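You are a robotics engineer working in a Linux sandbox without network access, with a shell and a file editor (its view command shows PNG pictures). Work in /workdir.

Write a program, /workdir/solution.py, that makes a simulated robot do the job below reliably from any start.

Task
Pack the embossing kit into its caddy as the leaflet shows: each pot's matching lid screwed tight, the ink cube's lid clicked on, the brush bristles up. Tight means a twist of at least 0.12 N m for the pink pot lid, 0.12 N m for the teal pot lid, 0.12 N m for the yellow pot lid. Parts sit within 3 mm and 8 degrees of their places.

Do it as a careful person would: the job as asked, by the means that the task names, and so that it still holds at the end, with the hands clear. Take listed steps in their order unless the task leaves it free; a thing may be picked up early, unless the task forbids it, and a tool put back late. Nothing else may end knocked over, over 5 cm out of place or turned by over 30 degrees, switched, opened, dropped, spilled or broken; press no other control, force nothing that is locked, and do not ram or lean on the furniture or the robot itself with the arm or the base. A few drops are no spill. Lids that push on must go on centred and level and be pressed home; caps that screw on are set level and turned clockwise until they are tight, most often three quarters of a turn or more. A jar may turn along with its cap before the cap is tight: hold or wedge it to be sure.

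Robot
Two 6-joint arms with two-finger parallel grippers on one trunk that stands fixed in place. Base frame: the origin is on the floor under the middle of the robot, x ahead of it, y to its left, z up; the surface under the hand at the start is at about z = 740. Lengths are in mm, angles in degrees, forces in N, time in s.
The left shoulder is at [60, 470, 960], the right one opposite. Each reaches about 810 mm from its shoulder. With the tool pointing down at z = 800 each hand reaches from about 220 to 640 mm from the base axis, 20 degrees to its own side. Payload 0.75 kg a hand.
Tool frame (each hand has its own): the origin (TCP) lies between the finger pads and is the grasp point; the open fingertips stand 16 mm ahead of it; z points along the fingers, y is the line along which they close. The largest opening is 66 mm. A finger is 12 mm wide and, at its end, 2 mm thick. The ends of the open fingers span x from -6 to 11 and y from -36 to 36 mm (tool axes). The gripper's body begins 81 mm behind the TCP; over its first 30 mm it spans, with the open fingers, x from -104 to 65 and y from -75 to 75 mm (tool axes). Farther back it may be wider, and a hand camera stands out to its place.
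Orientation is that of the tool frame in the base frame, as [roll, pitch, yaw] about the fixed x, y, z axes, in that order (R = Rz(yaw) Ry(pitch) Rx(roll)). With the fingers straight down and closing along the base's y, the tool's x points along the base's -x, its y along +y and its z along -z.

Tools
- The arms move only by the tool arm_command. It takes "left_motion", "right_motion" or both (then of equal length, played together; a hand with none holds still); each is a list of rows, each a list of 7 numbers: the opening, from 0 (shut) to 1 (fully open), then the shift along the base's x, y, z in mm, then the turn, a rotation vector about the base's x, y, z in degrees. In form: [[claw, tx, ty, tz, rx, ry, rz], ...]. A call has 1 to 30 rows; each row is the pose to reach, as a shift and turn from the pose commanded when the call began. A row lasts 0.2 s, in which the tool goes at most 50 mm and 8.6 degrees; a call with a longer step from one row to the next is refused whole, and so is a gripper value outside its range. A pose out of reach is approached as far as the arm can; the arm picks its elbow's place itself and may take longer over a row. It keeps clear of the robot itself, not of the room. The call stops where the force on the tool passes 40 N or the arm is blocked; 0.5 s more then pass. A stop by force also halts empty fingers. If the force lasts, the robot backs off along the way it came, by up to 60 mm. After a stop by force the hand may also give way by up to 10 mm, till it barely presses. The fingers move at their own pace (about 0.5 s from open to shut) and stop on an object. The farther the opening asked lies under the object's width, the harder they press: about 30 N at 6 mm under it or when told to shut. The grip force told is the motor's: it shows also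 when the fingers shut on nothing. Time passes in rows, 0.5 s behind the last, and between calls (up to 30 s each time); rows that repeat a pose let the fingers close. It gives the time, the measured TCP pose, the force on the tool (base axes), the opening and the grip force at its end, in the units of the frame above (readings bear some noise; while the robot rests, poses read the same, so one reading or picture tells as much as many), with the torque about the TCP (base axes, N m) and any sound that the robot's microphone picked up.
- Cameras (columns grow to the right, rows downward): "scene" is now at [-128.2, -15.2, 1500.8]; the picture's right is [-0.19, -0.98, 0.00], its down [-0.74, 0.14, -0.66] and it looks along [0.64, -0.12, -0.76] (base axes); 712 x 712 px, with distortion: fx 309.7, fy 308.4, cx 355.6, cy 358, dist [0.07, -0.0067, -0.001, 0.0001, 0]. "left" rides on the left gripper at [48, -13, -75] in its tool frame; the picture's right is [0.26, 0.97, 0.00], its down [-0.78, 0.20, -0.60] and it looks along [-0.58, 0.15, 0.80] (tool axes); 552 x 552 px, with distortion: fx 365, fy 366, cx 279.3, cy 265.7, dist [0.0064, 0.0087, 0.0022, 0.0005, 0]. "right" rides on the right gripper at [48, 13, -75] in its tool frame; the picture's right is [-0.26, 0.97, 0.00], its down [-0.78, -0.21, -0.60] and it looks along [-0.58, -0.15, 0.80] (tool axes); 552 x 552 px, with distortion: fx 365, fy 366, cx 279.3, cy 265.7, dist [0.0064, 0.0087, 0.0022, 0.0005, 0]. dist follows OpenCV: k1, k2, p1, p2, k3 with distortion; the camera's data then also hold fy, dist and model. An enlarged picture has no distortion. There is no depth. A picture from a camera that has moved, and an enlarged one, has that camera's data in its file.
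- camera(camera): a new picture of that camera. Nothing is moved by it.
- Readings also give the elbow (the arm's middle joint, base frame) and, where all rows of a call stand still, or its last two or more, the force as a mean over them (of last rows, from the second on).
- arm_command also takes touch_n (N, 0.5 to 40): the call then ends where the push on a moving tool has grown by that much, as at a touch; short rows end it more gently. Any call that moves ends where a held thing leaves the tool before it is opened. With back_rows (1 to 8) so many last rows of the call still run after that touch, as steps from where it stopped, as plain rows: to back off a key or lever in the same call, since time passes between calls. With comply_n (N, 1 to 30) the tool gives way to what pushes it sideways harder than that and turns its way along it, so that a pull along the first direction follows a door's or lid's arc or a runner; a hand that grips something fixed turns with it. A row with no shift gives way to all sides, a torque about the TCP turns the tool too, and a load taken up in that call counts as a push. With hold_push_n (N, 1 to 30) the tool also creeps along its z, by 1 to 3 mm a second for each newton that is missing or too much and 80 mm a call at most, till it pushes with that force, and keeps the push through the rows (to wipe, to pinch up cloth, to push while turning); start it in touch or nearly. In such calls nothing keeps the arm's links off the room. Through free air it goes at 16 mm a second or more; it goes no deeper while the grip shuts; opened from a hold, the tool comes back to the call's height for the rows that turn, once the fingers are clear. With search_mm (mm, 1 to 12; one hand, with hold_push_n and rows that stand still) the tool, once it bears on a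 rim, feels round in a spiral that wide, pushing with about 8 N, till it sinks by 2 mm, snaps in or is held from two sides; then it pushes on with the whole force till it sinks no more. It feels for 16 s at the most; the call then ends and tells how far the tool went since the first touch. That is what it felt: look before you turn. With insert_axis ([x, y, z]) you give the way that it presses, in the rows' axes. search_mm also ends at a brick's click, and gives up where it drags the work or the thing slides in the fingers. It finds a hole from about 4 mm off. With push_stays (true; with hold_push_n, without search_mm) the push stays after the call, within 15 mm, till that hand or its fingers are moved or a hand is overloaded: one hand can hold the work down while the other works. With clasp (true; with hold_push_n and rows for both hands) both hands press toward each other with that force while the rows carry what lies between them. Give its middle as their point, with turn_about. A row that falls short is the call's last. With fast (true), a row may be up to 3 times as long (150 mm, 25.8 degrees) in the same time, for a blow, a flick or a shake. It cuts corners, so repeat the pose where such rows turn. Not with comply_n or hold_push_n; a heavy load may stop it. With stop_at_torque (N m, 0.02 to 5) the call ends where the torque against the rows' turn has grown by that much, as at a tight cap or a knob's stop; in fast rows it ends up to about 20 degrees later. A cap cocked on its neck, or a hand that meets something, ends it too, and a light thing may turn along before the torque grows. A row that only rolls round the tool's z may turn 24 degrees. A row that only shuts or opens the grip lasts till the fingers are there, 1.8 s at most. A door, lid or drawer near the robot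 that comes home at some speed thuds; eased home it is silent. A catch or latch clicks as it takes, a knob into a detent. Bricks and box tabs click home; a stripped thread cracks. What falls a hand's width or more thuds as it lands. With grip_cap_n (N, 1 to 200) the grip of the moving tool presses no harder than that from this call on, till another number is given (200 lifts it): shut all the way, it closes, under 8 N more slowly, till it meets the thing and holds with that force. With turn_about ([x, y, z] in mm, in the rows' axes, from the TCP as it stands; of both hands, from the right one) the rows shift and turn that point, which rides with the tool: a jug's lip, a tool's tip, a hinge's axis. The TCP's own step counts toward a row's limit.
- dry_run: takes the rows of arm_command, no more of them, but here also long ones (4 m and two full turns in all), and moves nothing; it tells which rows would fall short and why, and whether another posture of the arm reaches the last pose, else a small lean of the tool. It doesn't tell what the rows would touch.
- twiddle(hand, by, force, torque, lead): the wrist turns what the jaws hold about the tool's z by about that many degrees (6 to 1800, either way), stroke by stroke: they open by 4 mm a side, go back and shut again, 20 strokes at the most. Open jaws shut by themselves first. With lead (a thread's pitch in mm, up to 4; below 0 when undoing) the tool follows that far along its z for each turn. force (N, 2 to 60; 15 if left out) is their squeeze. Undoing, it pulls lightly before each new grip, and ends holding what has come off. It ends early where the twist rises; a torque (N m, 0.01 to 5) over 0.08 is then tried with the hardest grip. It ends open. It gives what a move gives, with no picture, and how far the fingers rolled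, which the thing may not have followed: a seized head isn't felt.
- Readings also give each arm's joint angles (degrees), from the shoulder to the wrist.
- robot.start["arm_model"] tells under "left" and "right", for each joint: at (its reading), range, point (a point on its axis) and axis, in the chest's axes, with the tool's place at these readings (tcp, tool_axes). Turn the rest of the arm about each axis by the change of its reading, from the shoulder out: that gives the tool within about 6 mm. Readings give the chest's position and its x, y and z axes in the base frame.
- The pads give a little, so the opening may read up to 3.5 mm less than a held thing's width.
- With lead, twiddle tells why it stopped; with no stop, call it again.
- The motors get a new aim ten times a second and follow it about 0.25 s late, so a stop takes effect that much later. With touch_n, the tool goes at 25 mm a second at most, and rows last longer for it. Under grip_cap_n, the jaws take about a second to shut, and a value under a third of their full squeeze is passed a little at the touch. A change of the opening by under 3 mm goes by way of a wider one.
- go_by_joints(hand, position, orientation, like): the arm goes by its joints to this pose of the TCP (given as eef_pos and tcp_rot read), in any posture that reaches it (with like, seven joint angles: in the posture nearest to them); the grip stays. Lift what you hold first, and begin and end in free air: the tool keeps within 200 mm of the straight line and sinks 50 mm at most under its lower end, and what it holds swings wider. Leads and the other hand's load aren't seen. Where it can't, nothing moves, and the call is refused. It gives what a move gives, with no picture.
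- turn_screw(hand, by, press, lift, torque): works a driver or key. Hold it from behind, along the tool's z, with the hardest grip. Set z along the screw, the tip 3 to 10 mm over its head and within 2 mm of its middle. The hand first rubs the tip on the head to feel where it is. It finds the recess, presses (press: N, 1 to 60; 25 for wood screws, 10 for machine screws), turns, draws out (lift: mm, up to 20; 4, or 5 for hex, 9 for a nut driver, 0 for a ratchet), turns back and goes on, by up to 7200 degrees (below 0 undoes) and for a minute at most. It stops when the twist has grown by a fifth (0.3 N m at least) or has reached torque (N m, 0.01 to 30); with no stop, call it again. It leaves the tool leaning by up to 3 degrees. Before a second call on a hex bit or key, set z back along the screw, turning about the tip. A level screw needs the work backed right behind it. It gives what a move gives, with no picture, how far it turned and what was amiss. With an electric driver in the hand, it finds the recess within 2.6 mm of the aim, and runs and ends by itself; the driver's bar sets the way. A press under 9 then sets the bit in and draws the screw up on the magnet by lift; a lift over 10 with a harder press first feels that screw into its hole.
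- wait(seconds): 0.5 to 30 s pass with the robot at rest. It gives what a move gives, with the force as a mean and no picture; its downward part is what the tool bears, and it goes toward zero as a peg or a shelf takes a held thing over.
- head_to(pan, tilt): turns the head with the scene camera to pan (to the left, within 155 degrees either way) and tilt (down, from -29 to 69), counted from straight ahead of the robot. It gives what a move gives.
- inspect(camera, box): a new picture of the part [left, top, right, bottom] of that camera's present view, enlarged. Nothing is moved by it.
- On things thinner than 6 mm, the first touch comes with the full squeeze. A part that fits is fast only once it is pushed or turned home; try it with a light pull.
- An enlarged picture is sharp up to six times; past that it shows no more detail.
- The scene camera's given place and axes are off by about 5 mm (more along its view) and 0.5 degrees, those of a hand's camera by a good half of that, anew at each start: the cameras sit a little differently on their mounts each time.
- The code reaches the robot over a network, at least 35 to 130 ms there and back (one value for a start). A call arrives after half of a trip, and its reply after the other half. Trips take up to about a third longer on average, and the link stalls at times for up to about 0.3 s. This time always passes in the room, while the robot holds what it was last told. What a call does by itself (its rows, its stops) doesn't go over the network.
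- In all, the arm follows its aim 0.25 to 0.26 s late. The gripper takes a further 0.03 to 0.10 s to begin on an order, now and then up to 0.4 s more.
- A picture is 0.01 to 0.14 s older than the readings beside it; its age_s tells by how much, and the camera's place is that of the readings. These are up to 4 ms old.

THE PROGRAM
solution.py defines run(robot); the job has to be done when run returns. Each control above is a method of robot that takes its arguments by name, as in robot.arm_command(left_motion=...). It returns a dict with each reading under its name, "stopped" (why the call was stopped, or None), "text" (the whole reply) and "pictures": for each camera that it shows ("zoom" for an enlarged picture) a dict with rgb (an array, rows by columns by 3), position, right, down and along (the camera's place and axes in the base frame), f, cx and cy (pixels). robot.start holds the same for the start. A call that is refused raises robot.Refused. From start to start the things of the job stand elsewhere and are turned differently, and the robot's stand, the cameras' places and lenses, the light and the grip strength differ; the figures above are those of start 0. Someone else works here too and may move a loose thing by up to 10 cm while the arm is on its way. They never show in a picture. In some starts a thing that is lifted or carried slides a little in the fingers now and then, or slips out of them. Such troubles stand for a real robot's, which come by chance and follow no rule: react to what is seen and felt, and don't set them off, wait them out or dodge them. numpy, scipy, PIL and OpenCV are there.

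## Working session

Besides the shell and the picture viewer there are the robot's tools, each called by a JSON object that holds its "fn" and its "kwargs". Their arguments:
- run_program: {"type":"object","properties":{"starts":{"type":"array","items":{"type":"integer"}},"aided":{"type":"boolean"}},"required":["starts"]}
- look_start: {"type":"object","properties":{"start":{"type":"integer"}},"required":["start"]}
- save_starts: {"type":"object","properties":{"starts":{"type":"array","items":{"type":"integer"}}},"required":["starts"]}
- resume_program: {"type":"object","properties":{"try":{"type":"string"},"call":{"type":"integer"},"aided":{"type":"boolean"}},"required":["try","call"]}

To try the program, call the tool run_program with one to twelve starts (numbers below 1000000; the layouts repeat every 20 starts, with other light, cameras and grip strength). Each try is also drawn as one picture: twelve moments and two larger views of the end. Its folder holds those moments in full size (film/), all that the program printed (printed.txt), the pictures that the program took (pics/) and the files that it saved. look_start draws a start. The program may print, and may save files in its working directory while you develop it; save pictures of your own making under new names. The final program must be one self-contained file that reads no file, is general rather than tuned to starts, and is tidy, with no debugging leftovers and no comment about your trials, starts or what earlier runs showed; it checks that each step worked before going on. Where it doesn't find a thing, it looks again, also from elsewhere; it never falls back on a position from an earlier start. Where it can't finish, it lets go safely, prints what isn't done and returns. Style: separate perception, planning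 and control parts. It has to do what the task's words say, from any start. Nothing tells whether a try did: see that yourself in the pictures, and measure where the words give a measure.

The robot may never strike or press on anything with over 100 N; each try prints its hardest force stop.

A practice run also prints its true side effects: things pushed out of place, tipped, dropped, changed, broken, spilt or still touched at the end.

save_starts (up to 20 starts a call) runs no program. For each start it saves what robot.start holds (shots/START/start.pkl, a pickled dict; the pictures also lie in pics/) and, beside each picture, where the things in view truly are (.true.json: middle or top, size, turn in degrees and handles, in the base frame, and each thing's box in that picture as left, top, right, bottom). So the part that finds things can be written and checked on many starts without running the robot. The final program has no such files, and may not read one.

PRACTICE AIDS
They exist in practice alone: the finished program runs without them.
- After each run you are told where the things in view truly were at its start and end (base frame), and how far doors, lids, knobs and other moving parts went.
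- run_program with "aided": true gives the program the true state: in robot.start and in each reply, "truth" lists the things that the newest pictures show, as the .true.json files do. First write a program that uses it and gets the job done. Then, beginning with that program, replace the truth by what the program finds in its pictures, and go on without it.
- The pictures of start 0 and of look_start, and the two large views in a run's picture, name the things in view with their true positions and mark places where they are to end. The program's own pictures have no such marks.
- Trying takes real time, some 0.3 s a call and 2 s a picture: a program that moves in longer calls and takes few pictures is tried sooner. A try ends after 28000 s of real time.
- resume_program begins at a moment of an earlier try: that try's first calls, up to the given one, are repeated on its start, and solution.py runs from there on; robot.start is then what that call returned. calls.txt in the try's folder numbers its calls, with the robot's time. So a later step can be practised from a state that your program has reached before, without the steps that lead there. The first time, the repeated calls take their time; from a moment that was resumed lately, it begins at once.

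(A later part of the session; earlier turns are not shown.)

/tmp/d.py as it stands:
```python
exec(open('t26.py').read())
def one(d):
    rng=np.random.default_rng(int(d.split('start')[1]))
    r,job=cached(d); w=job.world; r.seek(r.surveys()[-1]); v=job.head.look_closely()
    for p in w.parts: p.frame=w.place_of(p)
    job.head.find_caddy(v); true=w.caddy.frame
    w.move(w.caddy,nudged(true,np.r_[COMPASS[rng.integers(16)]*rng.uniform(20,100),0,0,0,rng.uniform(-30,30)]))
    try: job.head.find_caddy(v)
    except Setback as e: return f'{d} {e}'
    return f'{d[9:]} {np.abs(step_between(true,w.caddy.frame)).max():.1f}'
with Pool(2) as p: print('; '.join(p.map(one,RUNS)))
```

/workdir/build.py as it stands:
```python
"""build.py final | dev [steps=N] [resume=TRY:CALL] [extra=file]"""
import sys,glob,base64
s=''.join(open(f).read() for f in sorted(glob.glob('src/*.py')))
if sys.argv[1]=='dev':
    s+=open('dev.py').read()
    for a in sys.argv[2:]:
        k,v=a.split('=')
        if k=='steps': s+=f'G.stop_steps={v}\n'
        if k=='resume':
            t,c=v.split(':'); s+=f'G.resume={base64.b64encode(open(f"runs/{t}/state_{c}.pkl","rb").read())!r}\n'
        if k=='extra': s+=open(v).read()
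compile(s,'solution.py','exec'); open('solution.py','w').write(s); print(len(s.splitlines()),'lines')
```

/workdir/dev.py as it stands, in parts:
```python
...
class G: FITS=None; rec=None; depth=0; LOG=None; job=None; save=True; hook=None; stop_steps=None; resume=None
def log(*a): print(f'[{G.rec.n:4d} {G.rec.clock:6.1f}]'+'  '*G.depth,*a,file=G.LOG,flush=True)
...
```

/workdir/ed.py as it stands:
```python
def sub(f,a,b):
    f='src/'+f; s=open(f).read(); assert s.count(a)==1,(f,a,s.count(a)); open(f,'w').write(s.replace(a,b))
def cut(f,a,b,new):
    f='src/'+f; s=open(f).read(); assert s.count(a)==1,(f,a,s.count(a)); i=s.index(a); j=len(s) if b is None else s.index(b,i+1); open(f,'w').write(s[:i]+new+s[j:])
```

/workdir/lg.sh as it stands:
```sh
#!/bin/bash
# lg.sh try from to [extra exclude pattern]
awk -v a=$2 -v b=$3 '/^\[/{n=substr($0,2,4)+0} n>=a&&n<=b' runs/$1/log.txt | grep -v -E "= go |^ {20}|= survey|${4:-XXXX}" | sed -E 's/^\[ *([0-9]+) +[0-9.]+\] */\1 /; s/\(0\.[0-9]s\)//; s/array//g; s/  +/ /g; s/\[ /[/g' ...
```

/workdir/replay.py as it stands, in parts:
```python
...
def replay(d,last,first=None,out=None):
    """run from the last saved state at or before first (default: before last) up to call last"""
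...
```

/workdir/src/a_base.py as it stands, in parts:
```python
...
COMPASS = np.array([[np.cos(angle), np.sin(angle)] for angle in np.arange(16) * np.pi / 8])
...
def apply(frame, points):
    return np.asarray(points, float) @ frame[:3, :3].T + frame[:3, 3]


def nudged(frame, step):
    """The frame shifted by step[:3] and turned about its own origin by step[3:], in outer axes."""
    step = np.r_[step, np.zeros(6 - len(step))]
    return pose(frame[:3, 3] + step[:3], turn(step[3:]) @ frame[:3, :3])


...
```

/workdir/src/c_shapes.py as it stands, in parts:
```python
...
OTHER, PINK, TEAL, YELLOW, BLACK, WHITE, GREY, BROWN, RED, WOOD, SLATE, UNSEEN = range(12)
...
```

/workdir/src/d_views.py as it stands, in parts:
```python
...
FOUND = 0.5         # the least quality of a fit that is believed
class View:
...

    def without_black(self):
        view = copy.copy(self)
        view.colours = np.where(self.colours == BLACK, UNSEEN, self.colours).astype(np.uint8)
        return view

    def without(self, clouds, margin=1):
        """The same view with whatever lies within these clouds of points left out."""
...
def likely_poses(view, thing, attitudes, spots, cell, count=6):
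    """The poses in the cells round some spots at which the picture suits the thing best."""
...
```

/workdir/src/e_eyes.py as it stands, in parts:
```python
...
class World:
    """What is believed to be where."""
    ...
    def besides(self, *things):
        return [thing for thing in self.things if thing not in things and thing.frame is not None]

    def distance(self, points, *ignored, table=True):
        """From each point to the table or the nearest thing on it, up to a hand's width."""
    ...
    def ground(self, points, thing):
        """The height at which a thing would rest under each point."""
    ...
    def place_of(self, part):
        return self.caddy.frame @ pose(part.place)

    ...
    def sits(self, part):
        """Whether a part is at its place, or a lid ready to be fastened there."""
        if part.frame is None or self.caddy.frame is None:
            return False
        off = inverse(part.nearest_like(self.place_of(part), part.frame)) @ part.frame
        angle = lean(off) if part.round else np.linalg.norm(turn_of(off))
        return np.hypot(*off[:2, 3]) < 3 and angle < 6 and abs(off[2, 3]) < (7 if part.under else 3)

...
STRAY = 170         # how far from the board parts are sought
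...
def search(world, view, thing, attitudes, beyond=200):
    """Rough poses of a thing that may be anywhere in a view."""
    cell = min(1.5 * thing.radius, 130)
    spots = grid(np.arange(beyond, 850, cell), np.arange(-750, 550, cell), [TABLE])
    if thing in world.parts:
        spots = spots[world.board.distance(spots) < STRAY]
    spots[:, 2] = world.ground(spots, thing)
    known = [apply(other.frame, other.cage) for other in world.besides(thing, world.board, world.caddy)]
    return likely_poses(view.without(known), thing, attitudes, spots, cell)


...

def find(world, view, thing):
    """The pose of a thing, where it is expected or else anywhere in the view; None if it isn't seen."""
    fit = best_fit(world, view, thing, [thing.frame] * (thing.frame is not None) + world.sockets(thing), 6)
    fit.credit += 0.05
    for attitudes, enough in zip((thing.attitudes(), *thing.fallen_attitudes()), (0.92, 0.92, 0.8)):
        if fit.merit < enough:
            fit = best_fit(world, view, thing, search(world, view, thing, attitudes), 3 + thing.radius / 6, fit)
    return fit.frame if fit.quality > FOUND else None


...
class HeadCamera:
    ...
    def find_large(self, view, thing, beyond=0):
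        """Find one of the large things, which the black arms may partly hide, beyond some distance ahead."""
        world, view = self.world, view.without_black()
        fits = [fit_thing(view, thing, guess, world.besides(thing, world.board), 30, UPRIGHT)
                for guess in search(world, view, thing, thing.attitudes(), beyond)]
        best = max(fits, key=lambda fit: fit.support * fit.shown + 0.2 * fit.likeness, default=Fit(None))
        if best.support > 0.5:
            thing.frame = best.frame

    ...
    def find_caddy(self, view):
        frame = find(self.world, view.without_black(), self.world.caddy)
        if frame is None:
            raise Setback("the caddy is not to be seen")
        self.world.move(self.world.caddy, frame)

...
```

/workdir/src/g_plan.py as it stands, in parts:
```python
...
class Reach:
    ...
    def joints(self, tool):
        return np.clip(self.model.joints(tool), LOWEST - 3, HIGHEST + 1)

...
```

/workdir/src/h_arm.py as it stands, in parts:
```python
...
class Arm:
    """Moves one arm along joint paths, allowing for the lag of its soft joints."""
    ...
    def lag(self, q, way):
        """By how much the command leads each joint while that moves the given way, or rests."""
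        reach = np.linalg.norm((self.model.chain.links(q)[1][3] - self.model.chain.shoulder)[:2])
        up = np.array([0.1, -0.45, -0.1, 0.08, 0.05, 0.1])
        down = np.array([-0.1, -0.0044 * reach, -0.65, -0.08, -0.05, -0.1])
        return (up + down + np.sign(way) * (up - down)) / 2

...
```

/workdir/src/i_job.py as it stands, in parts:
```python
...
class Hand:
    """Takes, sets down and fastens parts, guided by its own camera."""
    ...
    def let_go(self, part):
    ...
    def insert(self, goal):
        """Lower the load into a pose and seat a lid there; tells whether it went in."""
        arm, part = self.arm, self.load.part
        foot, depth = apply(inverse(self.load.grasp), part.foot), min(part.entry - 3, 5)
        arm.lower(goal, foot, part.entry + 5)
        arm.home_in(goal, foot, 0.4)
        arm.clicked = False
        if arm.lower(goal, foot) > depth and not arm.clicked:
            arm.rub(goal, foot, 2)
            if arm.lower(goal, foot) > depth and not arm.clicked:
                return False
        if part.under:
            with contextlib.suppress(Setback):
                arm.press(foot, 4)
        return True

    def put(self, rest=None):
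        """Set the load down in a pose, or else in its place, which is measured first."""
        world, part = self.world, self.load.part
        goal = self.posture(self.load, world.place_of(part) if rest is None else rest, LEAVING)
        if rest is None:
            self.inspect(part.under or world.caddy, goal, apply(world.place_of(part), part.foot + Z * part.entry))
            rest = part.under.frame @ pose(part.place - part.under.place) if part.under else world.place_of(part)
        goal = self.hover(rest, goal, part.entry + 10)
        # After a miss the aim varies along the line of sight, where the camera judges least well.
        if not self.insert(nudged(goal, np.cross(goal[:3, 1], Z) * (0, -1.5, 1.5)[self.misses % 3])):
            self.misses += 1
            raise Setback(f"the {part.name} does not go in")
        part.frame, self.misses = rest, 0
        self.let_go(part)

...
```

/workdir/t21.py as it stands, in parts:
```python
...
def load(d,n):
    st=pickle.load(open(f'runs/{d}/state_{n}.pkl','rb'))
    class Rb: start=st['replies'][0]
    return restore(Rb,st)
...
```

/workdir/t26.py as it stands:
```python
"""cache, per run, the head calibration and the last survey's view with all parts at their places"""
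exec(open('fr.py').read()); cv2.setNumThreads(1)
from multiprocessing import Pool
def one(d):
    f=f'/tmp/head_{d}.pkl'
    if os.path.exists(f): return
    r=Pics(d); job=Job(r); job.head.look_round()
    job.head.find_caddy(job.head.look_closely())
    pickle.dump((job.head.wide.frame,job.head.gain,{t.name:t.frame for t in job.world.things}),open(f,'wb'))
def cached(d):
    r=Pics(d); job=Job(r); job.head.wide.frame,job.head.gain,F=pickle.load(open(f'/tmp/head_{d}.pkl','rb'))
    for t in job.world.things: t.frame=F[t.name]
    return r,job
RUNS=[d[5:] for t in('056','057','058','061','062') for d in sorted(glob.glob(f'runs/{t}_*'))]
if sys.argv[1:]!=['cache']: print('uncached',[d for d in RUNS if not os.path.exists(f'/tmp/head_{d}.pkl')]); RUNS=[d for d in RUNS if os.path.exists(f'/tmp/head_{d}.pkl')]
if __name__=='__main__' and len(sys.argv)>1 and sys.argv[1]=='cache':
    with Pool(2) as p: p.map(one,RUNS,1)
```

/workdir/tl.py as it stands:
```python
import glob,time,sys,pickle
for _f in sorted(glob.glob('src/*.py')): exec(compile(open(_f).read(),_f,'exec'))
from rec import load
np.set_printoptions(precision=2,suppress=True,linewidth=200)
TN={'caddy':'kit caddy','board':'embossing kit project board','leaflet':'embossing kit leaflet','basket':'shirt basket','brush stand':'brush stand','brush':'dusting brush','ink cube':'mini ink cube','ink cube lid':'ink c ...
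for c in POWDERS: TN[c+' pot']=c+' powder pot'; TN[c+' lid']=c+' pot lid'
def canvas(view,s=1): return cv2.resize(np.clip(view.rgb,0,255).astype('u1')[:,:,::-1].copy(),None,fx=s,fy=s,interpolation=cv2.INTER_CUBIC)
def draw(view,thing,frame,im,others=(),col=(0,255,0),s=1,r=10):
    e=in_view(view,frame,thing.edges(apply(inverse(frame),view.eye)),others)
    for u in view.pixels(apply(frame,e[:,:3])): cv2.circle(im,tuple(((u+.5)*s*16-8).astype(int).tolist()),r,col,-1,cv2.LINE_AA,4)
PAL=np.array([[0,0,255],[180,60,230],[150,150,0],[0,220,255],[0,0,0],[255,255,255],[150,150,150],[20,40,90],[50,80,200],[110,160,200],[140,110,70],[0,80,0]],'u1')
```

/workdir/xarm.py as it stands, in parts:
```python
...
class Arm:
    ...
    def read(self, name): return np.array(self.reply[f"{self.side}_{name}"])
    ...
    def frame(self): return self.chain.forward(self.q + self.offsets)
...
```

```bash
cd /workdir && grep -n "without_black" src/*.py *.py x/*.py | grep -v "^solution" | cut -c1-160; cat > /tmp/e.py <<'EOF'
from ed import *
sub('d_views.py','''    def without_black(self):
        view = copy.copy(self)
        view.colours = np.where(self.colours == BLACK, UNSEEN, self.colours).astype(np.uint8)
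''','''    def blind_to(self, *colours):
        view = copy.copy(self)
        view.colours = np.where(np.isin(self.colours, colours), UNSEEN, self.colours).astype(np.uint8)
''')
sub('e_eyes.py','world, view = self.world, view.without_black()','world, view = self.world, view.blind_to(BLACK)')
sub('e_eyes.py','find(self.world, view.without_black(),','find(self.world, view.blind_to(BLACK),')
sub('e_eyes.py','''    if thing in world.parts:
        spots = spots[world.board.distance(spots) < STRAY]
    spots[:, 2] = world.ground(spots, thing)
    known = [apply(other.frame, other.cage) for other in world.besides(thing, world.board, world.caddy)]
    return likely_poses(view.without(known), thing, attitudes, spots, cell)
''','''    if thing in (world.caddy, *world.parts):
        spots = spots[world.board.distance(spots) < STRAY - cell * (thing is world.caddy)]
    spots[:, 2] = world.ground(spots, thing)
    riders = world.riders(thing)
    known = [apply(other.frame, other.cage) for other in world.besides(thing, world.board, world.caddy, *riders)]
    return likely_poses(view.without(known).blind_to(*(part.colour for part in riders)), thing, attitudes, spots, cell)
''')
EOF
PYTHONPATH=. python /tmp/e.py; sed -i "s|p.map(one,RUNS)|p.map(one,[d for d in RUNS if d[9:] in '76 78 104 107 117 130 144 145 146 150 75 141 147 131'.split()])|" /tmp/d.py; time python /tmp/d.py | tail -1
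```

```text
src/d_views.py:81:    def without_black(self):
src/e_eyes.py:237:        world, view = self.world, view.without_black()
src/e_eyes.py:276:        frame = find(self.world, view.without_black(), self.world.caddy)
75 0.0; 056_start76 the caddy is not to be seen; 78 68.6; 104 0.0; 107 0.0; 117 0.0; 130 0.0; 131 0.0; 141 0.0; 144 0.0; 145 0.0; 146 0.0; 147 0.0; 150 0.0
real	0m24.319s
user	0m41.379s
sys	0m0.590s
```

```bash
cd /workdir && cat > /tmp/d2.py <<'EOF'
exec(open('/tmp/d.py').read().split('with Pool')[0])
_s=World.settle
def st(self,th,f):
    raw=f.frame; f=_s(self,th,f)
    print('   ',f.frame[:3,3],f'yaw {np.degrees(np.arctan2(f.frame[1,0],f.frame[0,0])):.0f} sup {f.support:.2f} like {f.likeness:.2f} shown {f.shown:.2f} doubt {f.doubt:.2f} q {f.quality:.2f}')
    return f
World.settle=st
for d in('056_start76','056_start78'): print(one(d))
EOF
python /tmp/d2.py | cut -c1-120
```

```text
uncached ['056_start74', '056_start77', '056_start80', '056_start82', '056_start85', '057_start81', '057_start83', '057_
    [ 469.14 -202.33  759.93] yaw 177 sup 0.89 like 0.62 shown 0.65 doubt 0.00 q 0.75
    [ 469.15 -202.33  759.92] yaw 177 sup 0.88 like 0.62 shown 0.65 doubt 0.00 q 0.75
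    [ 381.4  -241.74  760.01] yaw -174 sup 0.08 like -0.74 shown 0.65 doubt 0.00 q -0.33
    [ 379.45 -240.52  763.35] yaw -174 sup 0.09 like -0.80 shown 0.65 doubt 0.00 q -0.36
    [ 469.88 -202.53  759.88] yaw -3 sup 0.50 like 0.11 shown 0.66 doubt 0.01 q 0.29
    [ 486.64 -203.37  759.84] yaw -3 sup 0.42 like 0.03 shown 0.66 doubt 0.01 q 0.21
    [ 539.28 -205.97  760.05] yaw 177 sup 0.36 like 0.24 shown 0.64 doubt 0.00 q 0.30
    [ 523.96 -203.12  769.73] yaw 177 sup 0.20 like 0.38 shown 0.64 doubt 0.00 q 0.29
    [ 457.14 -612.76  760.25] yaw 89 sup 0.19 like 0.53 shown 0.62 doubt 0.17 q 0.11
    [ 417.58 -609.69  767.38] yaw 88 sup 0.17 like 0.58 shown 0.64 doubt 0.05 q 0.20
    [ 299.56 -585.6   750.95] yaw 8 sup 0.02 like 0.51 shown 0.51 doubt 0.01 q 0.02
    [ 313.69 -582.5   764.41] yaw 10 sup 0.01 like 0.66 shown 0.60 doubt 0.06 q -0.04
    [ 654.96 -424.85  750.98] yaw 88 sup 0.30 like 0.40 shown 0.41 doubt 0.00 q 0.31
    [ 646.67 -422.2   762.14] yaw 85 sup 0.35 like 0.55 shown 0.41 doubt 0.02 q 0.39
    [ 653.71 -462.69  750.98] yaw 88 sup 0.30 like 0.50 shown 0.39 doubt 0.00 q 0.36
    [ 640.62 -455.63  758.04] yaw 90 sup 0.28 like 0.48 shown 0.39 doubt 0.03 q 0.31
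056_start76 the caddy is not to be seen
    [394.02 -43.07 760.07] yaw 1 sup 0.95 like 0.64 shown 0.65 doubt 0.00 q 0.79
    [394.02 -43.07 760.07] yaw 1 sup 0.95 like 0.64 shown 0.65 doubt 0.00 q 0.79
    [ 349.27 -119.5   759.97] yaw -1 sup 0.08 like -0.34 shown 0.69 doubt 0.00 q -0.13
    [ 345.94 -121.63  765.5 ] yaw 0 sup 0.09 like -0.44 shown 0.69 doubt 0.01 q -0.19
    [357.29 -43.91 760.11] yaw -179 sup 0.40 like 0.55 shown 0.64 doubt 0.01 q 0.47
    [361.19 -43.59 762.89] yaw -179 sup 0.42 like 0.57 shown 0.67 doubt 0.00 q 0.49
    [325.43 -44.85 760.04] yaw 2 sup 0.43 like 0.64 shown 0.50 doubt 0.00 q 0.54
    [322.8  -44.93 763.45] yaw 1 sup 0.45 like 0.65 shown 0.51 doubt 0.02 q 0.53
    [ 216.52 -212.32  750.98] yaw 91 sup 0.18 like 0.23 shown 0.30 doubt 0.00 q 0.16
    [ 205.33 -224.02  774.93] yaw 94 sup 0.17 like 0.35 shown 0.33 doubt 0.06 q 0.15
    [259.77 -89.37 760.08] yaw -89 sup 0.17 like 0.69 shown 0.34 doubt 0.01 q 0.20
    [255.28 -89.39 767.55] yaw -89 sup 0.18 like 0.68 shown 0.34 doubt 0.00 q 0.23
    [256.31 -56.31 759.97] yaw 76 sup 0.16 like 0.30 shown 0.37 doubt 0.00 q 0.20
    [248.39 -61.55 787.99] yaw 74 sup 0.11 like 0.48 shown 0.44 doubt 0.13 q 0.03
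    [ 217.3  -357.76  751.02] yaw 90 sup 0.17 like 0.26 shown 0.30 doubt 0.00 q 0.17
    [ 209.02 -348.1   767.41] yaw 90 sup 0.18 like 0.31 shown 0.30 doubt 0.03 q 0.17
78 68.6
```

```bash
cd /workdir && cat > /tmp/e.py <<'EOF'
from ed import *
sub('e_eyes.py','''def find(world, view, thing):
''','''def find(world, view, thing, least_support=0.0):
''')
sub('e_eyes.py','''    return fit.frame if fit.quality > FOUND else None
''','''    return fit.frame if fit.quality > FOUND and fit.support > least_support else None
''')
sub('e_eyes.py','''view.blind_to(BLACK), self.world.caddy)''','''view.blind_to(BLACK), self.world.caddy, least_support=0.57)''')
EOF
PYTHONPATH=. python /tmp/e.py; cat t5.py | head -40; grep -n "come_down\|fingers meet" runs/061_start114/log.txt | head -50 | tail -8; W=170 ./lg.sh 061_start114 620 670 | head -70
```

```text
"""t5.py [-a] try[:call]... : redo the recorded hand-camera fits with the present code; prints the poor ones (-a: all), draws them -> v/o.png"""
import os; os.environ['OMP_NUM_THREADS']='1'
exec(open('replay.py').read()); cv2.setNumThreads(1)
from multiprocessing import Pool
instrument(); G.LOG=open('/dev/null','w'); G.save=False
def cases(d):
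    f=open(f'runs/{d}/fits.pkl','rb')
    while True:
        try: yield pickle.load(f)
        except EOFError: return
C={}
def prepare(d,case):
    kind,n,side,gap,name,st,truth=case
    if d not in C: C.clear(); C[d]=load(d)
    while C[d][n][0]!='camera': n-=1
    rec=Rec(Replay(C[d],n-1,n)); rec.n=n-1; rec.truth=truth; job=G.job=restore(rec,st); h=job.hands[side=='right']; h.camera.look(gap)
    return job,h,(h.load.part if kind=='grasp_on' else next(t for t in job.world.things if t.name==name))
def one(a):
    d,case=a; kind,n=case[:2]; job,h,th=prepare(d,case); cam=h.camera; t=tru(th); t0=time.time(); msg=''
    try:
        if kind=='measure': before=th.frame; cam.measure(th,h.load,99); frame=th.frame
        else: before=cam.tool@inverse(h.load.grasp); frame=cam.tool@inverse(cam.grasp_on(h.load))
    except Setback as e: frame=before; msg='FAIL'
    e=frame[:3,3]-t[0]; s=1.2; im=canvas(cam.view,s); draw(cam.view,th,frame,im,s=s,r=14); cv2.putText(im,f'{d[:3]} {n}',(5,25),0,.8,(255,255,255),2)
    return d,n,kind,th.name,e,lean(frame)-t[2],f'{d} {n} {kind} {th.name} {msg} lean {lean(frame):.1f}/{t[2]} moved {np.linalg.norm(step_between(before,frame)[:3]):.1f} sup {[round(float(f.support),2) for f in G.fits[-(2 if kind=="measure" else 7):]]} {time.time()-t0:.1f}s',im
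if __name__=='__main__':
    todo=[]
    for a in sys.argv[1:]:
        if a!='-a':
            d,_,c=a.partition(':'); todo+=[(d,k) for k in cases(d) if not c or str(k[1]) in c.split(',')]
    with Pool(2) as p: res=p.map(one,todo,8)
    ims=[]; E=[]
    for d,n,kind,name,e,dl,line,im in res:
        e=e-np.median([r[4] for r in res if r[0]==d],0)*(len(res)>9); E.append([*e,dl])
        if '-a' in sys.argv or 'FAIL' in line or np.linalg.norm(e)>3.3 or abs(dl)>3.6: print(e.round(1),line); ims.append(im)
    print(len(res),'fits; mean abs',np.minimum(np.abs(E),5).mean(0))
    ims=[cv2.resize(i,(480,480),interpolation=cv2.INTER_AREA) for i in ims[:12]]; n=min(len(ims),2 if len(ims)<5 else 3 if len(ims)<10 else 4)
    while n and len(ims)%n: ims.append(ims[0]*0)
    if n: cv2.imwrite('v/o.png',np.vstack([np.hstack(ims[i:i+n]) for i in range(0,len(ims),n)]))
551:[ 534  994.3]       = come_down miss [ 0.8  0.1  1.4  0.7  0.3 -0.1] (0.0s)
562:[ 549 1015.9]       = come_down miss [ 0.9  1.5  1.5  1.  -0.6  0.3] (0.0s)
592:[ 572 1052.5]       = come_down miss [ 0.5 -0.2  0.1  0.7  0.8  0.2] (0.0s)
626:[ 605 1102.2]       = come_down miss [ 0.5 -0.8 -1.2 -0.2 -0.6 -0.3] (0.0s)
663:[ 638 1151.2]       !! come_down the fingers meet something on their way down
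686:[ 651 1172.1]       !! come_down the fingers meet something on their way down
709:[ 671 1200.3]       = come_down miss [ 0.3  0.   0.2 -0.9  0.1 -0.1] (0.1s)
748:[ 709 1256.2]       = come_down miss [ 0.5  0.2  0.4 -0.8  0.5 -0.4] (0.0s)
623 = lower () left -1.3 miss [-0.34 -1.24 -1.3 ] turn [-0.3 0.1 -0.2] F [-13. -12. 5.1] 
625 = grip gap 51.8 force 0.1 
626 = let_go true (([512., -125., 770.]), 104.0, 0) in caddy [-37.09 -33.01 10. ] 
626 STEP
632 carry ink cube lid
632 aim right Hold(ink cube lid,right,pitch 0,cost 0.7)
634 = measure ink cube lid sup 0.98 like 0.86 shown 1.00 doubt 0.00 at [352.3 -354.3 755.1] lean 0.0 ERR [0.3 -0.5 0.2] tilt 0 
634 pick right Hold(ink cube lid,right,pitch 0,cost 0.7) <[352.9 -350.9 765.6] lean 180>
636 = home_in miss [0.21 0.3 17.74] 
638 = lower () left 17.5 miss [1.43 0.47 17.53] turn [0.4 -0.4 0.2] F [-0.6 -0.5 4.4] 
638 !! come_down the fingers meet something on their way down
638 STEP
644 carry ink cube lid
644 aim right Hold(ink cube lid,right,pitch 10,cost 0.7)
646 = measure ink cube lid sup 0.96 like 0.83 shown 1.00 doubt 0.00 at [351.9 -354.4 755.1] lean 0.0 ERR [0.2 -0.1 0.2] tilt 0 
646 pick right Hold(ink cube lid,right,pitch 10,cost 0.7) <[352.8 -349.5 765.7] lean 170>
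649 = home_in miss [-0.23 0.04 19.32] 
651 = lower () left 19.1 miss [1.78 0.82 19.07] turn [0.3 -0.7 0.1] F [-0.9 -0.2 6. ] 
651 !! come_down the fingers meet something on their way down
651 STEP
657 carry ink cube lid
657 aim right Hold(ink cube lid,right,pitch -10,cost 0.8)
659 = measure ink cube lid sup 0.98 like 0.77 shown 1.00 doubt 0.00 at [352.4 -355.3 755.1] lean 0.1 ERR [-0.7 -0.3 0.2] tilt 0 
659 pick right Hold(ink cube lid,right,pitch -10,cost 0.8) <[352.1 -357. 766.9] lean 170>
662 = home_in miss [-0.7 -0.27 18.15] 
```

```bash
cd /workdir && cat > /tmp/b.py <<'EOF'
import glob,re,collections,numpy as np
n=0;C=collections.Counter()
for f in sorted(glob.glob('runs/0[456]*/log.txt')):
    if f[5:8] not in('046','047','056','057','059','061'): continue
    prev=''
    for l in open(f):
        m=re.search(r'= lower \((\d+),\) left ([-\d.]+)',l)
        if m:
            n+=1
            if float(m[2])>int(m[1])+1.5: print(f[5:-8],l.strip()[:70])
        if '!!' in l:
            C[re.sub(r'pink|teal|yellow|left|right','X',l.split('!!')[1].strip())]+=1
            if 'fingers meet' in l: print('CD',f[5:-8],prev.strip()[:90])
        prev=l
print(n); print(*C.most_common(),sep='\n')
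EOF
python /tmp/b.py; cat > /tmp/f.py <<'EOF'
exec(open('replay.py').read())
_p=Arm.play
def play(self,c,*a,**k):
    q0=self.joints; _p(self,c,*a,**k)
    if G.rec.n>=634: print(G.rec.n,'q',self.joints.round(1),'dq',(self.joints-q0).round(2),'cmd-q',(self.command-self.joints).round(2),'down',self.lag(self.joints,-np.ones(6))[1].round(2))
Arm.play=play
replay('061_start114',672,626)
EOF
python /tmp/f.py | cut -c1-200
```

```text
CD 061_start114 [ 638 1151.2]         = lower () left 17.5 miss [ 1.43  0.47 17.53] turn [ 0.4 -0.4  0.2] 
CD 061_start114 [ 651 1172.1]         = lower () left 19.1 miss [ 1.78  0.82 19.07] turn [ 0.3 -0.7  0.1] 
466
('measure the X pot is not where it was', 19)
('measure the ink cube is not where it was', 12)
('click_on the ink cube lid has not clicked', 11)
("calibrate the X hand's views of the caddy don't agree", 4)
('measure the X lid is not where it was', 3)
('put the X pot does not go in', 2)
('put the brush does not go in', 2)
('come_down the fingers meet something on their way down', 2)
('grasp_on the X pot is not to be made out in the hand', 1)
('put the hand has no room at the ink cube', 1)
('put the hand has no room at the brush', 1)
('hover the hand has no room at the ink cube', 1)
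('measure the ink cube lid is not where it was', 1)
635 q [ 24.4  17.7 126.9  -4.   34.3 -59.7] dq [ 0.42  5.08  0.47 -0.3  -5.97  0.1 ] cmd-q [ 0.43  0.27 -0.12 -0.22 -0.02  0.58] down -1.41
636 q [ 24.5  17.8 127.   -3.7  34.7 -59.3] dq [0.02 0.02 0.04 0.28 0.44 0.39] cmd-q [-0.02 -0.96 -0.41  0.03  0.24  0.49] down -1.41
637 q [ 24.3  17.8 126.9  -3.6  34.5 -59.6] dq [-0.14  0.03 -0.09  0.13 -0.22 -0.24] cmd-q [ 0.12 -0.03 -0.33 -0.3  -0.14  0.69] down -1.42
638 q [ 24.4  17.8 127.   -3.6  34.4 -59.8] dq [ 0.04  0.02  0.06 -0.   -0.09 -0.26] cmd-q [ 0.09  0.39 -0.39  0.23  0.21 -0.08] down -1.41
Setback: the fingers meet something on their way down
639 q [ 24.3  17.8 126.9  -3.5  34.5 -59.9] dq [-0.04  0.02 -0.04  0.09  0.11 -0.11] cmd-q [ 0.12 -0.95 -0.35 -0.09 -0.11  0.11] down -1.42
640 q [ 24.4  13.4 127.1  -3.2  37.9 -60.3] dq [ 0.08 -4.4   0.15  0.25  3.35 -0.36] cmd-q [ 0.05 -1.44 -0.5  -0.35  0.41  0.5 ] down -1.4
641 q [ -0.2 -30.  125.9  -0.   84.1  -0.4] dq [-24.56 -43.47  -1.15   3.24  46.25  59.93] cmd-q [ 0.07 -0.86 -0.84  0.08  0.22  0.47] down -0.88
645 q [ 30.1  17.  120.8 -13.9  48.2 -46.6] dq [ 30.27  47.02  -5.13 -13.89 -35.92 -46.26] cmd-q [ 0.36  0.15 -0.82 -0.33  0.1   0.1 ] down -1.52
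647 q [ 29.5  20.5 122.2 -15.5  43.4 -45.8] dq [-0.59  3.53  1.4  -1.62 -4.83  0.85] cmd-q [-0.11  0.48 -0.11 -0.02 -0.48  0.23] down -1.51
648 q [ 29.5  20.6 122.2 -14.8  44.  -46.3] dq [ 0.03  0.05 -0.02  0.7   0.62 -0.47] cmd-q [-0.03 -1.03 -0.35 -0.17 -0.21  0.31] down -1.51
649 q [ 29.5  20.5 122.2 -15.   43.7 -45.6] dq [-0.02 -0.04  0.06 -0.21 -0.3   0.63] cmd-q [-0.01 -0.99 -0.41 -0.26 -0.15  0.17] down -1.51
650 q [ 29.5  20.5 122.3 -15.3  43.3 -45.7] dq [ 0.03 -0.06  0.1  -0.26 -0.37 -0.07] cmd-q [-0.03  0.03 -0.52 -0.14 -0.19 -0.1 ] down -1.51
651 q [ 29.5  20.5 122.3 -15.3  43.  -45.7] dq [-0.01  0.04 -0.06  0.01 -0.27 -0.02] cmd-q [-0.02  0.42 -0.46 -0.11 -0.12  0.23] down -1.51
Setback: the fingers meet something on their way down
652 q [ 29.5  20.6 122.2 -14.9  43.  -46. ] dq [-0.02  0.06 -0.03  0.4  -0.03 -0.3 ] cmd-q [-0.   -1.03 -0.44 -0.4   0.03  0.3 ] down -1.51
653 q [ 29.5  16.6 122.3 -14.   46.6 -47.1] dq [ 0.03 -3.99  0.01  0.85  3.6  -1.07] cmd-q [-0.03 -1.72 -0.45 -0.08 -0.06  0.  ] down -1.5
654 q [ -0.1 -30.  125.7   0.   84.   -0.1] dq [-29.65 -46.56   3.43  14.03  37.36  46.97] cmd-q [ 0.01 -0.91 -0.06  0.08  0.34  0.21] down -0.88
658 q [ 30.1  16.7 121.4 -14.2  48.2 133.4] dq [ 30.23  46.7   -4.29 -14.22 -35.76 133.48] cmd-q [-0.17 -0.02 -0.88 -0.11 -0.11 -0.11] down -1.51
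660 q [ 28.8  20.3 122.8 -15.5  43.2 133.7] dq [-1.34  3.59  1.39 -1.32 -5.05  0.33] cmd-q [-0.41  0.04  0.17 -0.07 -0.57  0.09] down -1.5
661 q [ 28.8  20.3 122.8 -15.9  43.3 134.6] dq [-0.03  0.02 -0.   -0.42  0.14  0.86] cmd-q [ 0.03 -1.   -0.37 -0.06  0.51 -0.25] down -1.5
662 q [ 28.9  20.3 122.8 -16.   44.  134.4] dq [ 0.1  -0.01  0.   -0.05  0.68 -0.18] cmd-q [-0.07 -0.99 -0.37  0.2   0.27 -0.49] down -1.5
663 q [ 28.8  20.3 122.8 -16.2  43.6 134.6] dq [-0.01 -0.02  0.02 -0.18 -0.42  0.23] cmd-q [-0.06 -0.02 -0.39 -0.06 -0.19 -0.  ] down -1.5
664 q [ 28.9  20.8 122.8 -16.2  43.4 134.8] dq [ 0.01  0.52  0.01 -0.05 -0.16  0.15] cmd-q [-0.07 -0.12 -0.4   0.03 -0.23 -0.36] down -1.5
665 q [ 28.9  20.9 122.8 -16.2  43.  134.4] dq [ 0.01  0.03 -0.02  0.03 -0.42 -0.39] cmd-q [-0.08  0.27 -0.38 -0.04 -0.32 -0.05] down -1.5
666 q [ 28.8  21.5 122.8 -16.1  42.9 134.3] dq [-0.05  0.62  0.02  0.08 -0.14 -0.09] cmd-q [-0.04  0.09 -0.4  -0.26 -0.27  0.53] down -1.5
667 q [ 29.   22.1 122.7 -16.5  42.4 135.5] dq [ 0.15  0.59 -0.13 -0.36 -0.42  1.27] cmd-q [-0.18 -0.08 -0.27 -0.12 -0.4  -0.25] down -1.5
668 q [ 29.   22.4 122.7 -16.9  42.1 135.5] dq [-0.01  0.33  0.06 -0.42 -0.3  -0.01] cmd-q [-0.18  0.02 -0.33  0.05 -0.45 -0.51] down -1.5
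669 q [ 29.   22.7 122.7 -16.9  41.5 135.4] dq [ 0.03  0.27 -0.01 -0.02 -0.63 -0.09] cmd-q [-0.21  0.15 -0.32  0.18 -0.28 -0.56] down -1.5
670 q [ 29.   23.2 122.7 -17.   41.5 135.7] dq [ 0.02  0.58 -0.01 -0.05 -0.03  0.26] cmd-q [-0.23  0.01 -0.31  0.19 -0.34 -0.02] down -1.5
671 q [ 28.9  23.4 122.7 -16.9  41.1 135.6] dq [-0.11  0.14  0.    0.03 -0.37 -0.1 ] cmd-q [-0.12  0.05 -0.31 -0.22 -0.3   0.1 ] down -1.5
672 q [ 28.9  23.4 122.7 -17.1  41.1 135.7] dq [-0.02  0.03 -0.03 -0.22 -0.    0.14] cmd-q [-0.1   0.02 -0.28  0.   -0.3  -0.04] down -1.5
```

```bash
cd /workdir && cat > /tmp/e.py <<'EOF'
from ed import *
sub('i_job.py','''part.foot), min(part.entry - 3, 5)
''','''part.foot), part.entry - 2.7 if part.under else 5
''')
sub('i_job.py','''            self.misses += 1
            raise Setback''','''            self.misses += 1
            if part in world.lids:      # it may have caught all the same, and would take its pot along
                self.let_go(part)
            raise Setback''')
EOF
PYTHONPATH=. python /tmp/e.py; cat > x/miss.py <<'EOF'

_ins=Hand.insert; _done=set()
def _insert(self,goal):
    p=self.load.part; w=self.world
    if p in w.lids and p not in _done and w.sits(p.under) and np.linalg.norm((goal-w.place_of(p))[:3,3])<30:
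        _done.add(p); i=w.lids.index(p); off=COMPASS[(G.rec.n*5)%16]*(3.8,5,7)[i]; log('XX off',off); goal=nudged(goal,off)
    return _ins(self,goal)
Hand.insert=_insert
EOF
python chk.py | grep -v "unused local\|np.eye"; python build.py dev steps=17 extra=x/miss.py
```

```text
undefined top angle
arity 1415 world.distance(spots + Z * 10, world.board, part, table=False)
arity 1970 looks.insert(0, ((self.world.caddy if part.frame is None else part).frame[:3, 3], 220))
arity 993 self.robot.camera(camera='scene')
arity 1077 self.robot.camera(camera=side)
arity 998 self.robot.inspect(camera='scene', box=square_around(self.wide, area))
unknown attrs ['Refused', 'arm_command', 'go_by_joints', 'head_to', 'start', 'x']
never loaded []
long []
2206 lines
```

{"fn": "run_program", "kwargs": {"starts": [140,134,124], "aided": true}}

```text
start 140: the program ran to its end; ended at 1208 s after 647 calls; force stops 0; side effects: none; picture: runs/063_start140/film.png
truly, at the start (base frame, mm): kit caddy middle [472.0, -134.0, 760.0], turned 99.0 degrees; pink powder pot middle [307.0, 110.0, 773.0], turned -56.0 degrees; teal powder pot middle [303.0, -217.0, 773.0], turned -38.0 degrees; yellow powder pot middle [448.0, 270.0, 760.0], turned 178.0 degrees; mini ink cube middle [299.0, -58.0, 763.0], turned -96.0 degrees; dusting brush middle [419.0, -449.0, 803.0], turned 90.0 degrees; pink pot lid middle [359.0, -332.0, 755.0], turned 106.0 degrees; teal pot lid middle [488.0, -438.0, 755.0], turned 179.0 degrees; yellow pot lid middle [495.0, 22.0, 755.0], turned -12.0 degrees; ink cube lid middle [341.0, -436.0, 755.0], turned 53.0 degrees; brush stand middle [419.0, -449.0, 760.0], turned -90.0 degrees; embossing kit project board middle [404.0, -134.0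, 744.0], turned -90.0 degrees; teal t-shirt middle [609.0, -628.0, 776.0], its own corners (two of the hem, then the upper outer ends) [[605.0, -549.0, 745.0], [613.0, -621.0, 745.0], [511.0, -677.0, 745.0], [686.0, -573.0, 745.0]], the middle of its top edge [586.0, -712.0, 749.0], 20% lying open; shirt basket middle [600.0, -625.0, 765.0], turned -180.0 degrees; embossing kit leaflet middle [704.0, -85.0, 873.0], turned -85.0 degrees
truly, at the end (base frame, mm): kit caddy middle [473.0, -133.0, 760.0], turned 100.0 degrees; pink powder pot middle [454.0, -207.0, 780.0], turned 121.0 degrees; teal powder pot middle [444.0, -141.0, 784.0], turned -130.0 degrees; yellow powder pot middle [429.0, -66.0, 784.0], turned -49.0 degrees; mini ink cube middle [300.0, -58.0, 763.0], turned -96.0 degrees; dusting brush middle [419.0, -449.0, 803.0], turned 90.0 degrees; pink pot lid middle [454.0, -207.0, 801.0], turned -49.0 degrees; teal pot lid middle [446.0, -146.0, 804.0], turned -78.0 degrees; yellow pot lid middle [414.0, -106.0, 777.0], turned 38.0 degrees; ink cube lid middle [341.0, -436.0, 755.0], turned 53.0 degrees; brush stand middle [419.0, -449.0, 760.0], turned -90.0 degrees
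Setback: the yellow pot is not where it was
Setback: the teal lid does not go in
Setback: the yellow lid does not go in
Setback: the yellow lid is not where it was
Setback: the yellow lid is not between the fingers
Setback: the teal pot is not to be made out in the hand
Not done: teal pot, yellow pot, teal lid, yellow lid, ink cube, ink cube lid, brush.
calls 647 clock 1208.4 cpu 124

start 134: the program ran to its end; ended at 1181 s after 623 calls; force stops 0; side effects: none; picture: runs/063_start134/film.png
truly, at the start (base frame, mm): kit caddy middle [472.0, -101.0, 760.0], turned 105.0 degrees; pink powder pot middle [324.0, 34.0, 773.0], turned -31.0 degrees; teal powder pot middle [509.0, 182.0, 773.0], turned 146.0 degrees; yellow powder pot middle [370.0, 306.0, 773.0], turned 113.0 degrees; mini ink cube middle [355.0, 188.0, 763.0], turned 106.0 degrees; dusting brush middle [470.0, -340.0, 803.0], turned 90.0 degrees; pink pot lid middle [324.0, -46.0, 755.0], turned -161.0 degrees; teal pot lid middle [520.0, -269.0, 755.0], turned -40.0 degrees; yellow pot lid middle [577.0, -369.0, 755.0], turned -21.0 degrees; ink cube lid middle [357.0, -348.0, 755.0], turned 170.0 degrees; brush stand middle [470.0, -340.0, 760.0], turned -90.0 degrees; embossing kit project board middle [455.0, -25.0, 744.0], turned -90.0 degrees
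truly, at the end (base frame, mm): kit caddy middle [470.0, -100.0, 760.0], turned 106.0 degrees; pink powder pot middle [459.0, -177.0, 780.0], turned -159.0 degrees; teal powder pot middle [439.0, -109.0, 780.0], turned 24.0 degrees; yellow powder pot middle [421.0, -41.0, 780.0], turned -18.0 degrees; mini ink cube middle [355.0, 188.0, 763.0], turned 106.0 degrees; dusting brush middle [470.0, -339.0, 803.0], turned 90.0 degrees; pink pot lid middle [459.0, -177.0, 801.0], turned 81.0 degrees; teal pot lid middle [439.0, -109.0, 801.0], turned 35.0 degrees; yellow pot lid middle [577.0, -369.0, 755.0], turned -21.0 degrees; ink cube lid middle [357.0, -347.0, 755.0], turned 170.0 degrees; brush stand middle [470.0, -339.0, 760.0], turned -90.0 degrees
Setback: the pink lid does not go in
Setback: the pink lid is not where it was
Setback: the pink lid is not where it was
Setback: the teal lid does not go in
Setback: the teal lid does not lie as it seemed
Not done: teal lid, yellow lid, ink cube, ink cube lid, brush.
calls 623 clock 1181.1 cpu 114

start 124: the program ran to its end; ended at 1029 s after 556 calls; force stops 0; side effects: none; picture: runs/063_start124/film.png
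truly, at the start (base frame, mm): kit caddy middle [389.0, 7.0, 760.0], turned -18.0 degrees; pink powder pot middle [346.0, 259.0, 773.0], turned 163.0 degrees; teal powder pot middle [358.0, 142.0, 773.0], turned 0.0 degrees; yellow powder pot middle [467.0, 197.0, 773.0], turned -110.0 degrees; mini ink cube middle [554.0, -46.0, 763.0], turned 76.0 degrees; dusting brush middle [464.0, -339.0, 803.0], turned 92.0 degrees; pink pot lid middle [551.0, 33.0, 755.0], turned -102.0 degrees; teal pot lid middle [574.0, -119.0, 755.0], turned -108.0 degrees; yellow pot lid middle [369.0, -167.0, 755.0], turned 82.0 degrees; ink cube lid middle [331.0, -293.0, 755.0], turned -100.0 degrees; embossing kit project board middle [436.0, -25.0, 744.0], turned -88.0 degrees; brush stand middle [464.0, -339.0, 760.0], turned -88.0 degrees; embossing kit leaflet middle [744.0, -95.0, 873.0], turned -87.0 degrees
truly, at the end (base frame, mm): kit caddy middle [390.0, 3.0, 760.0], turned -19.0 degrees; pink powder pot middle [334.0, 55.0, 780.0], turned 42.0 degrees; teal powder pot middle [400.0, 32.0, 780.0], turned -104.0 degrees; yellow powder pot middle [466.0, 11.0, 780.0], turned 171.0 degrees; mini ink cube middle [554.0, -46.0, 763.0], turned 76.0 degrees; dusting brush middle [464.0, -339.0, 803.0], turned 92.0 degrees; pink pot lid middle [334.0, 55.0, 801.0], turned -1.0 degrees; teal pot lid middle [400.0, 32.0, 801.0], turned -5.0 degrees; yellow pot lid middle [491.0, 12.0, 792.0], turned 114.0 degrees; ink cube lid middle [331.0, -293.0, 755.0], turned -100.0 degrees; brush stand middle [464.0, -339.0, 760.0], turned -88.0 degrees
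Setback: the fingers meet something on their way down
Setback: the teal lid does not go in
Setback: the teal lid is not where it was
Setback: the teal lid is not where it was
Setback: the yellow lid does not go in
Setback: the yellow lid is not where it was
Setback: the yellow lid is not where it was
Not done: yellow lid, ink cube, ink cube lid, brush.
calls 556 clock 1029.1 cpu 89
```

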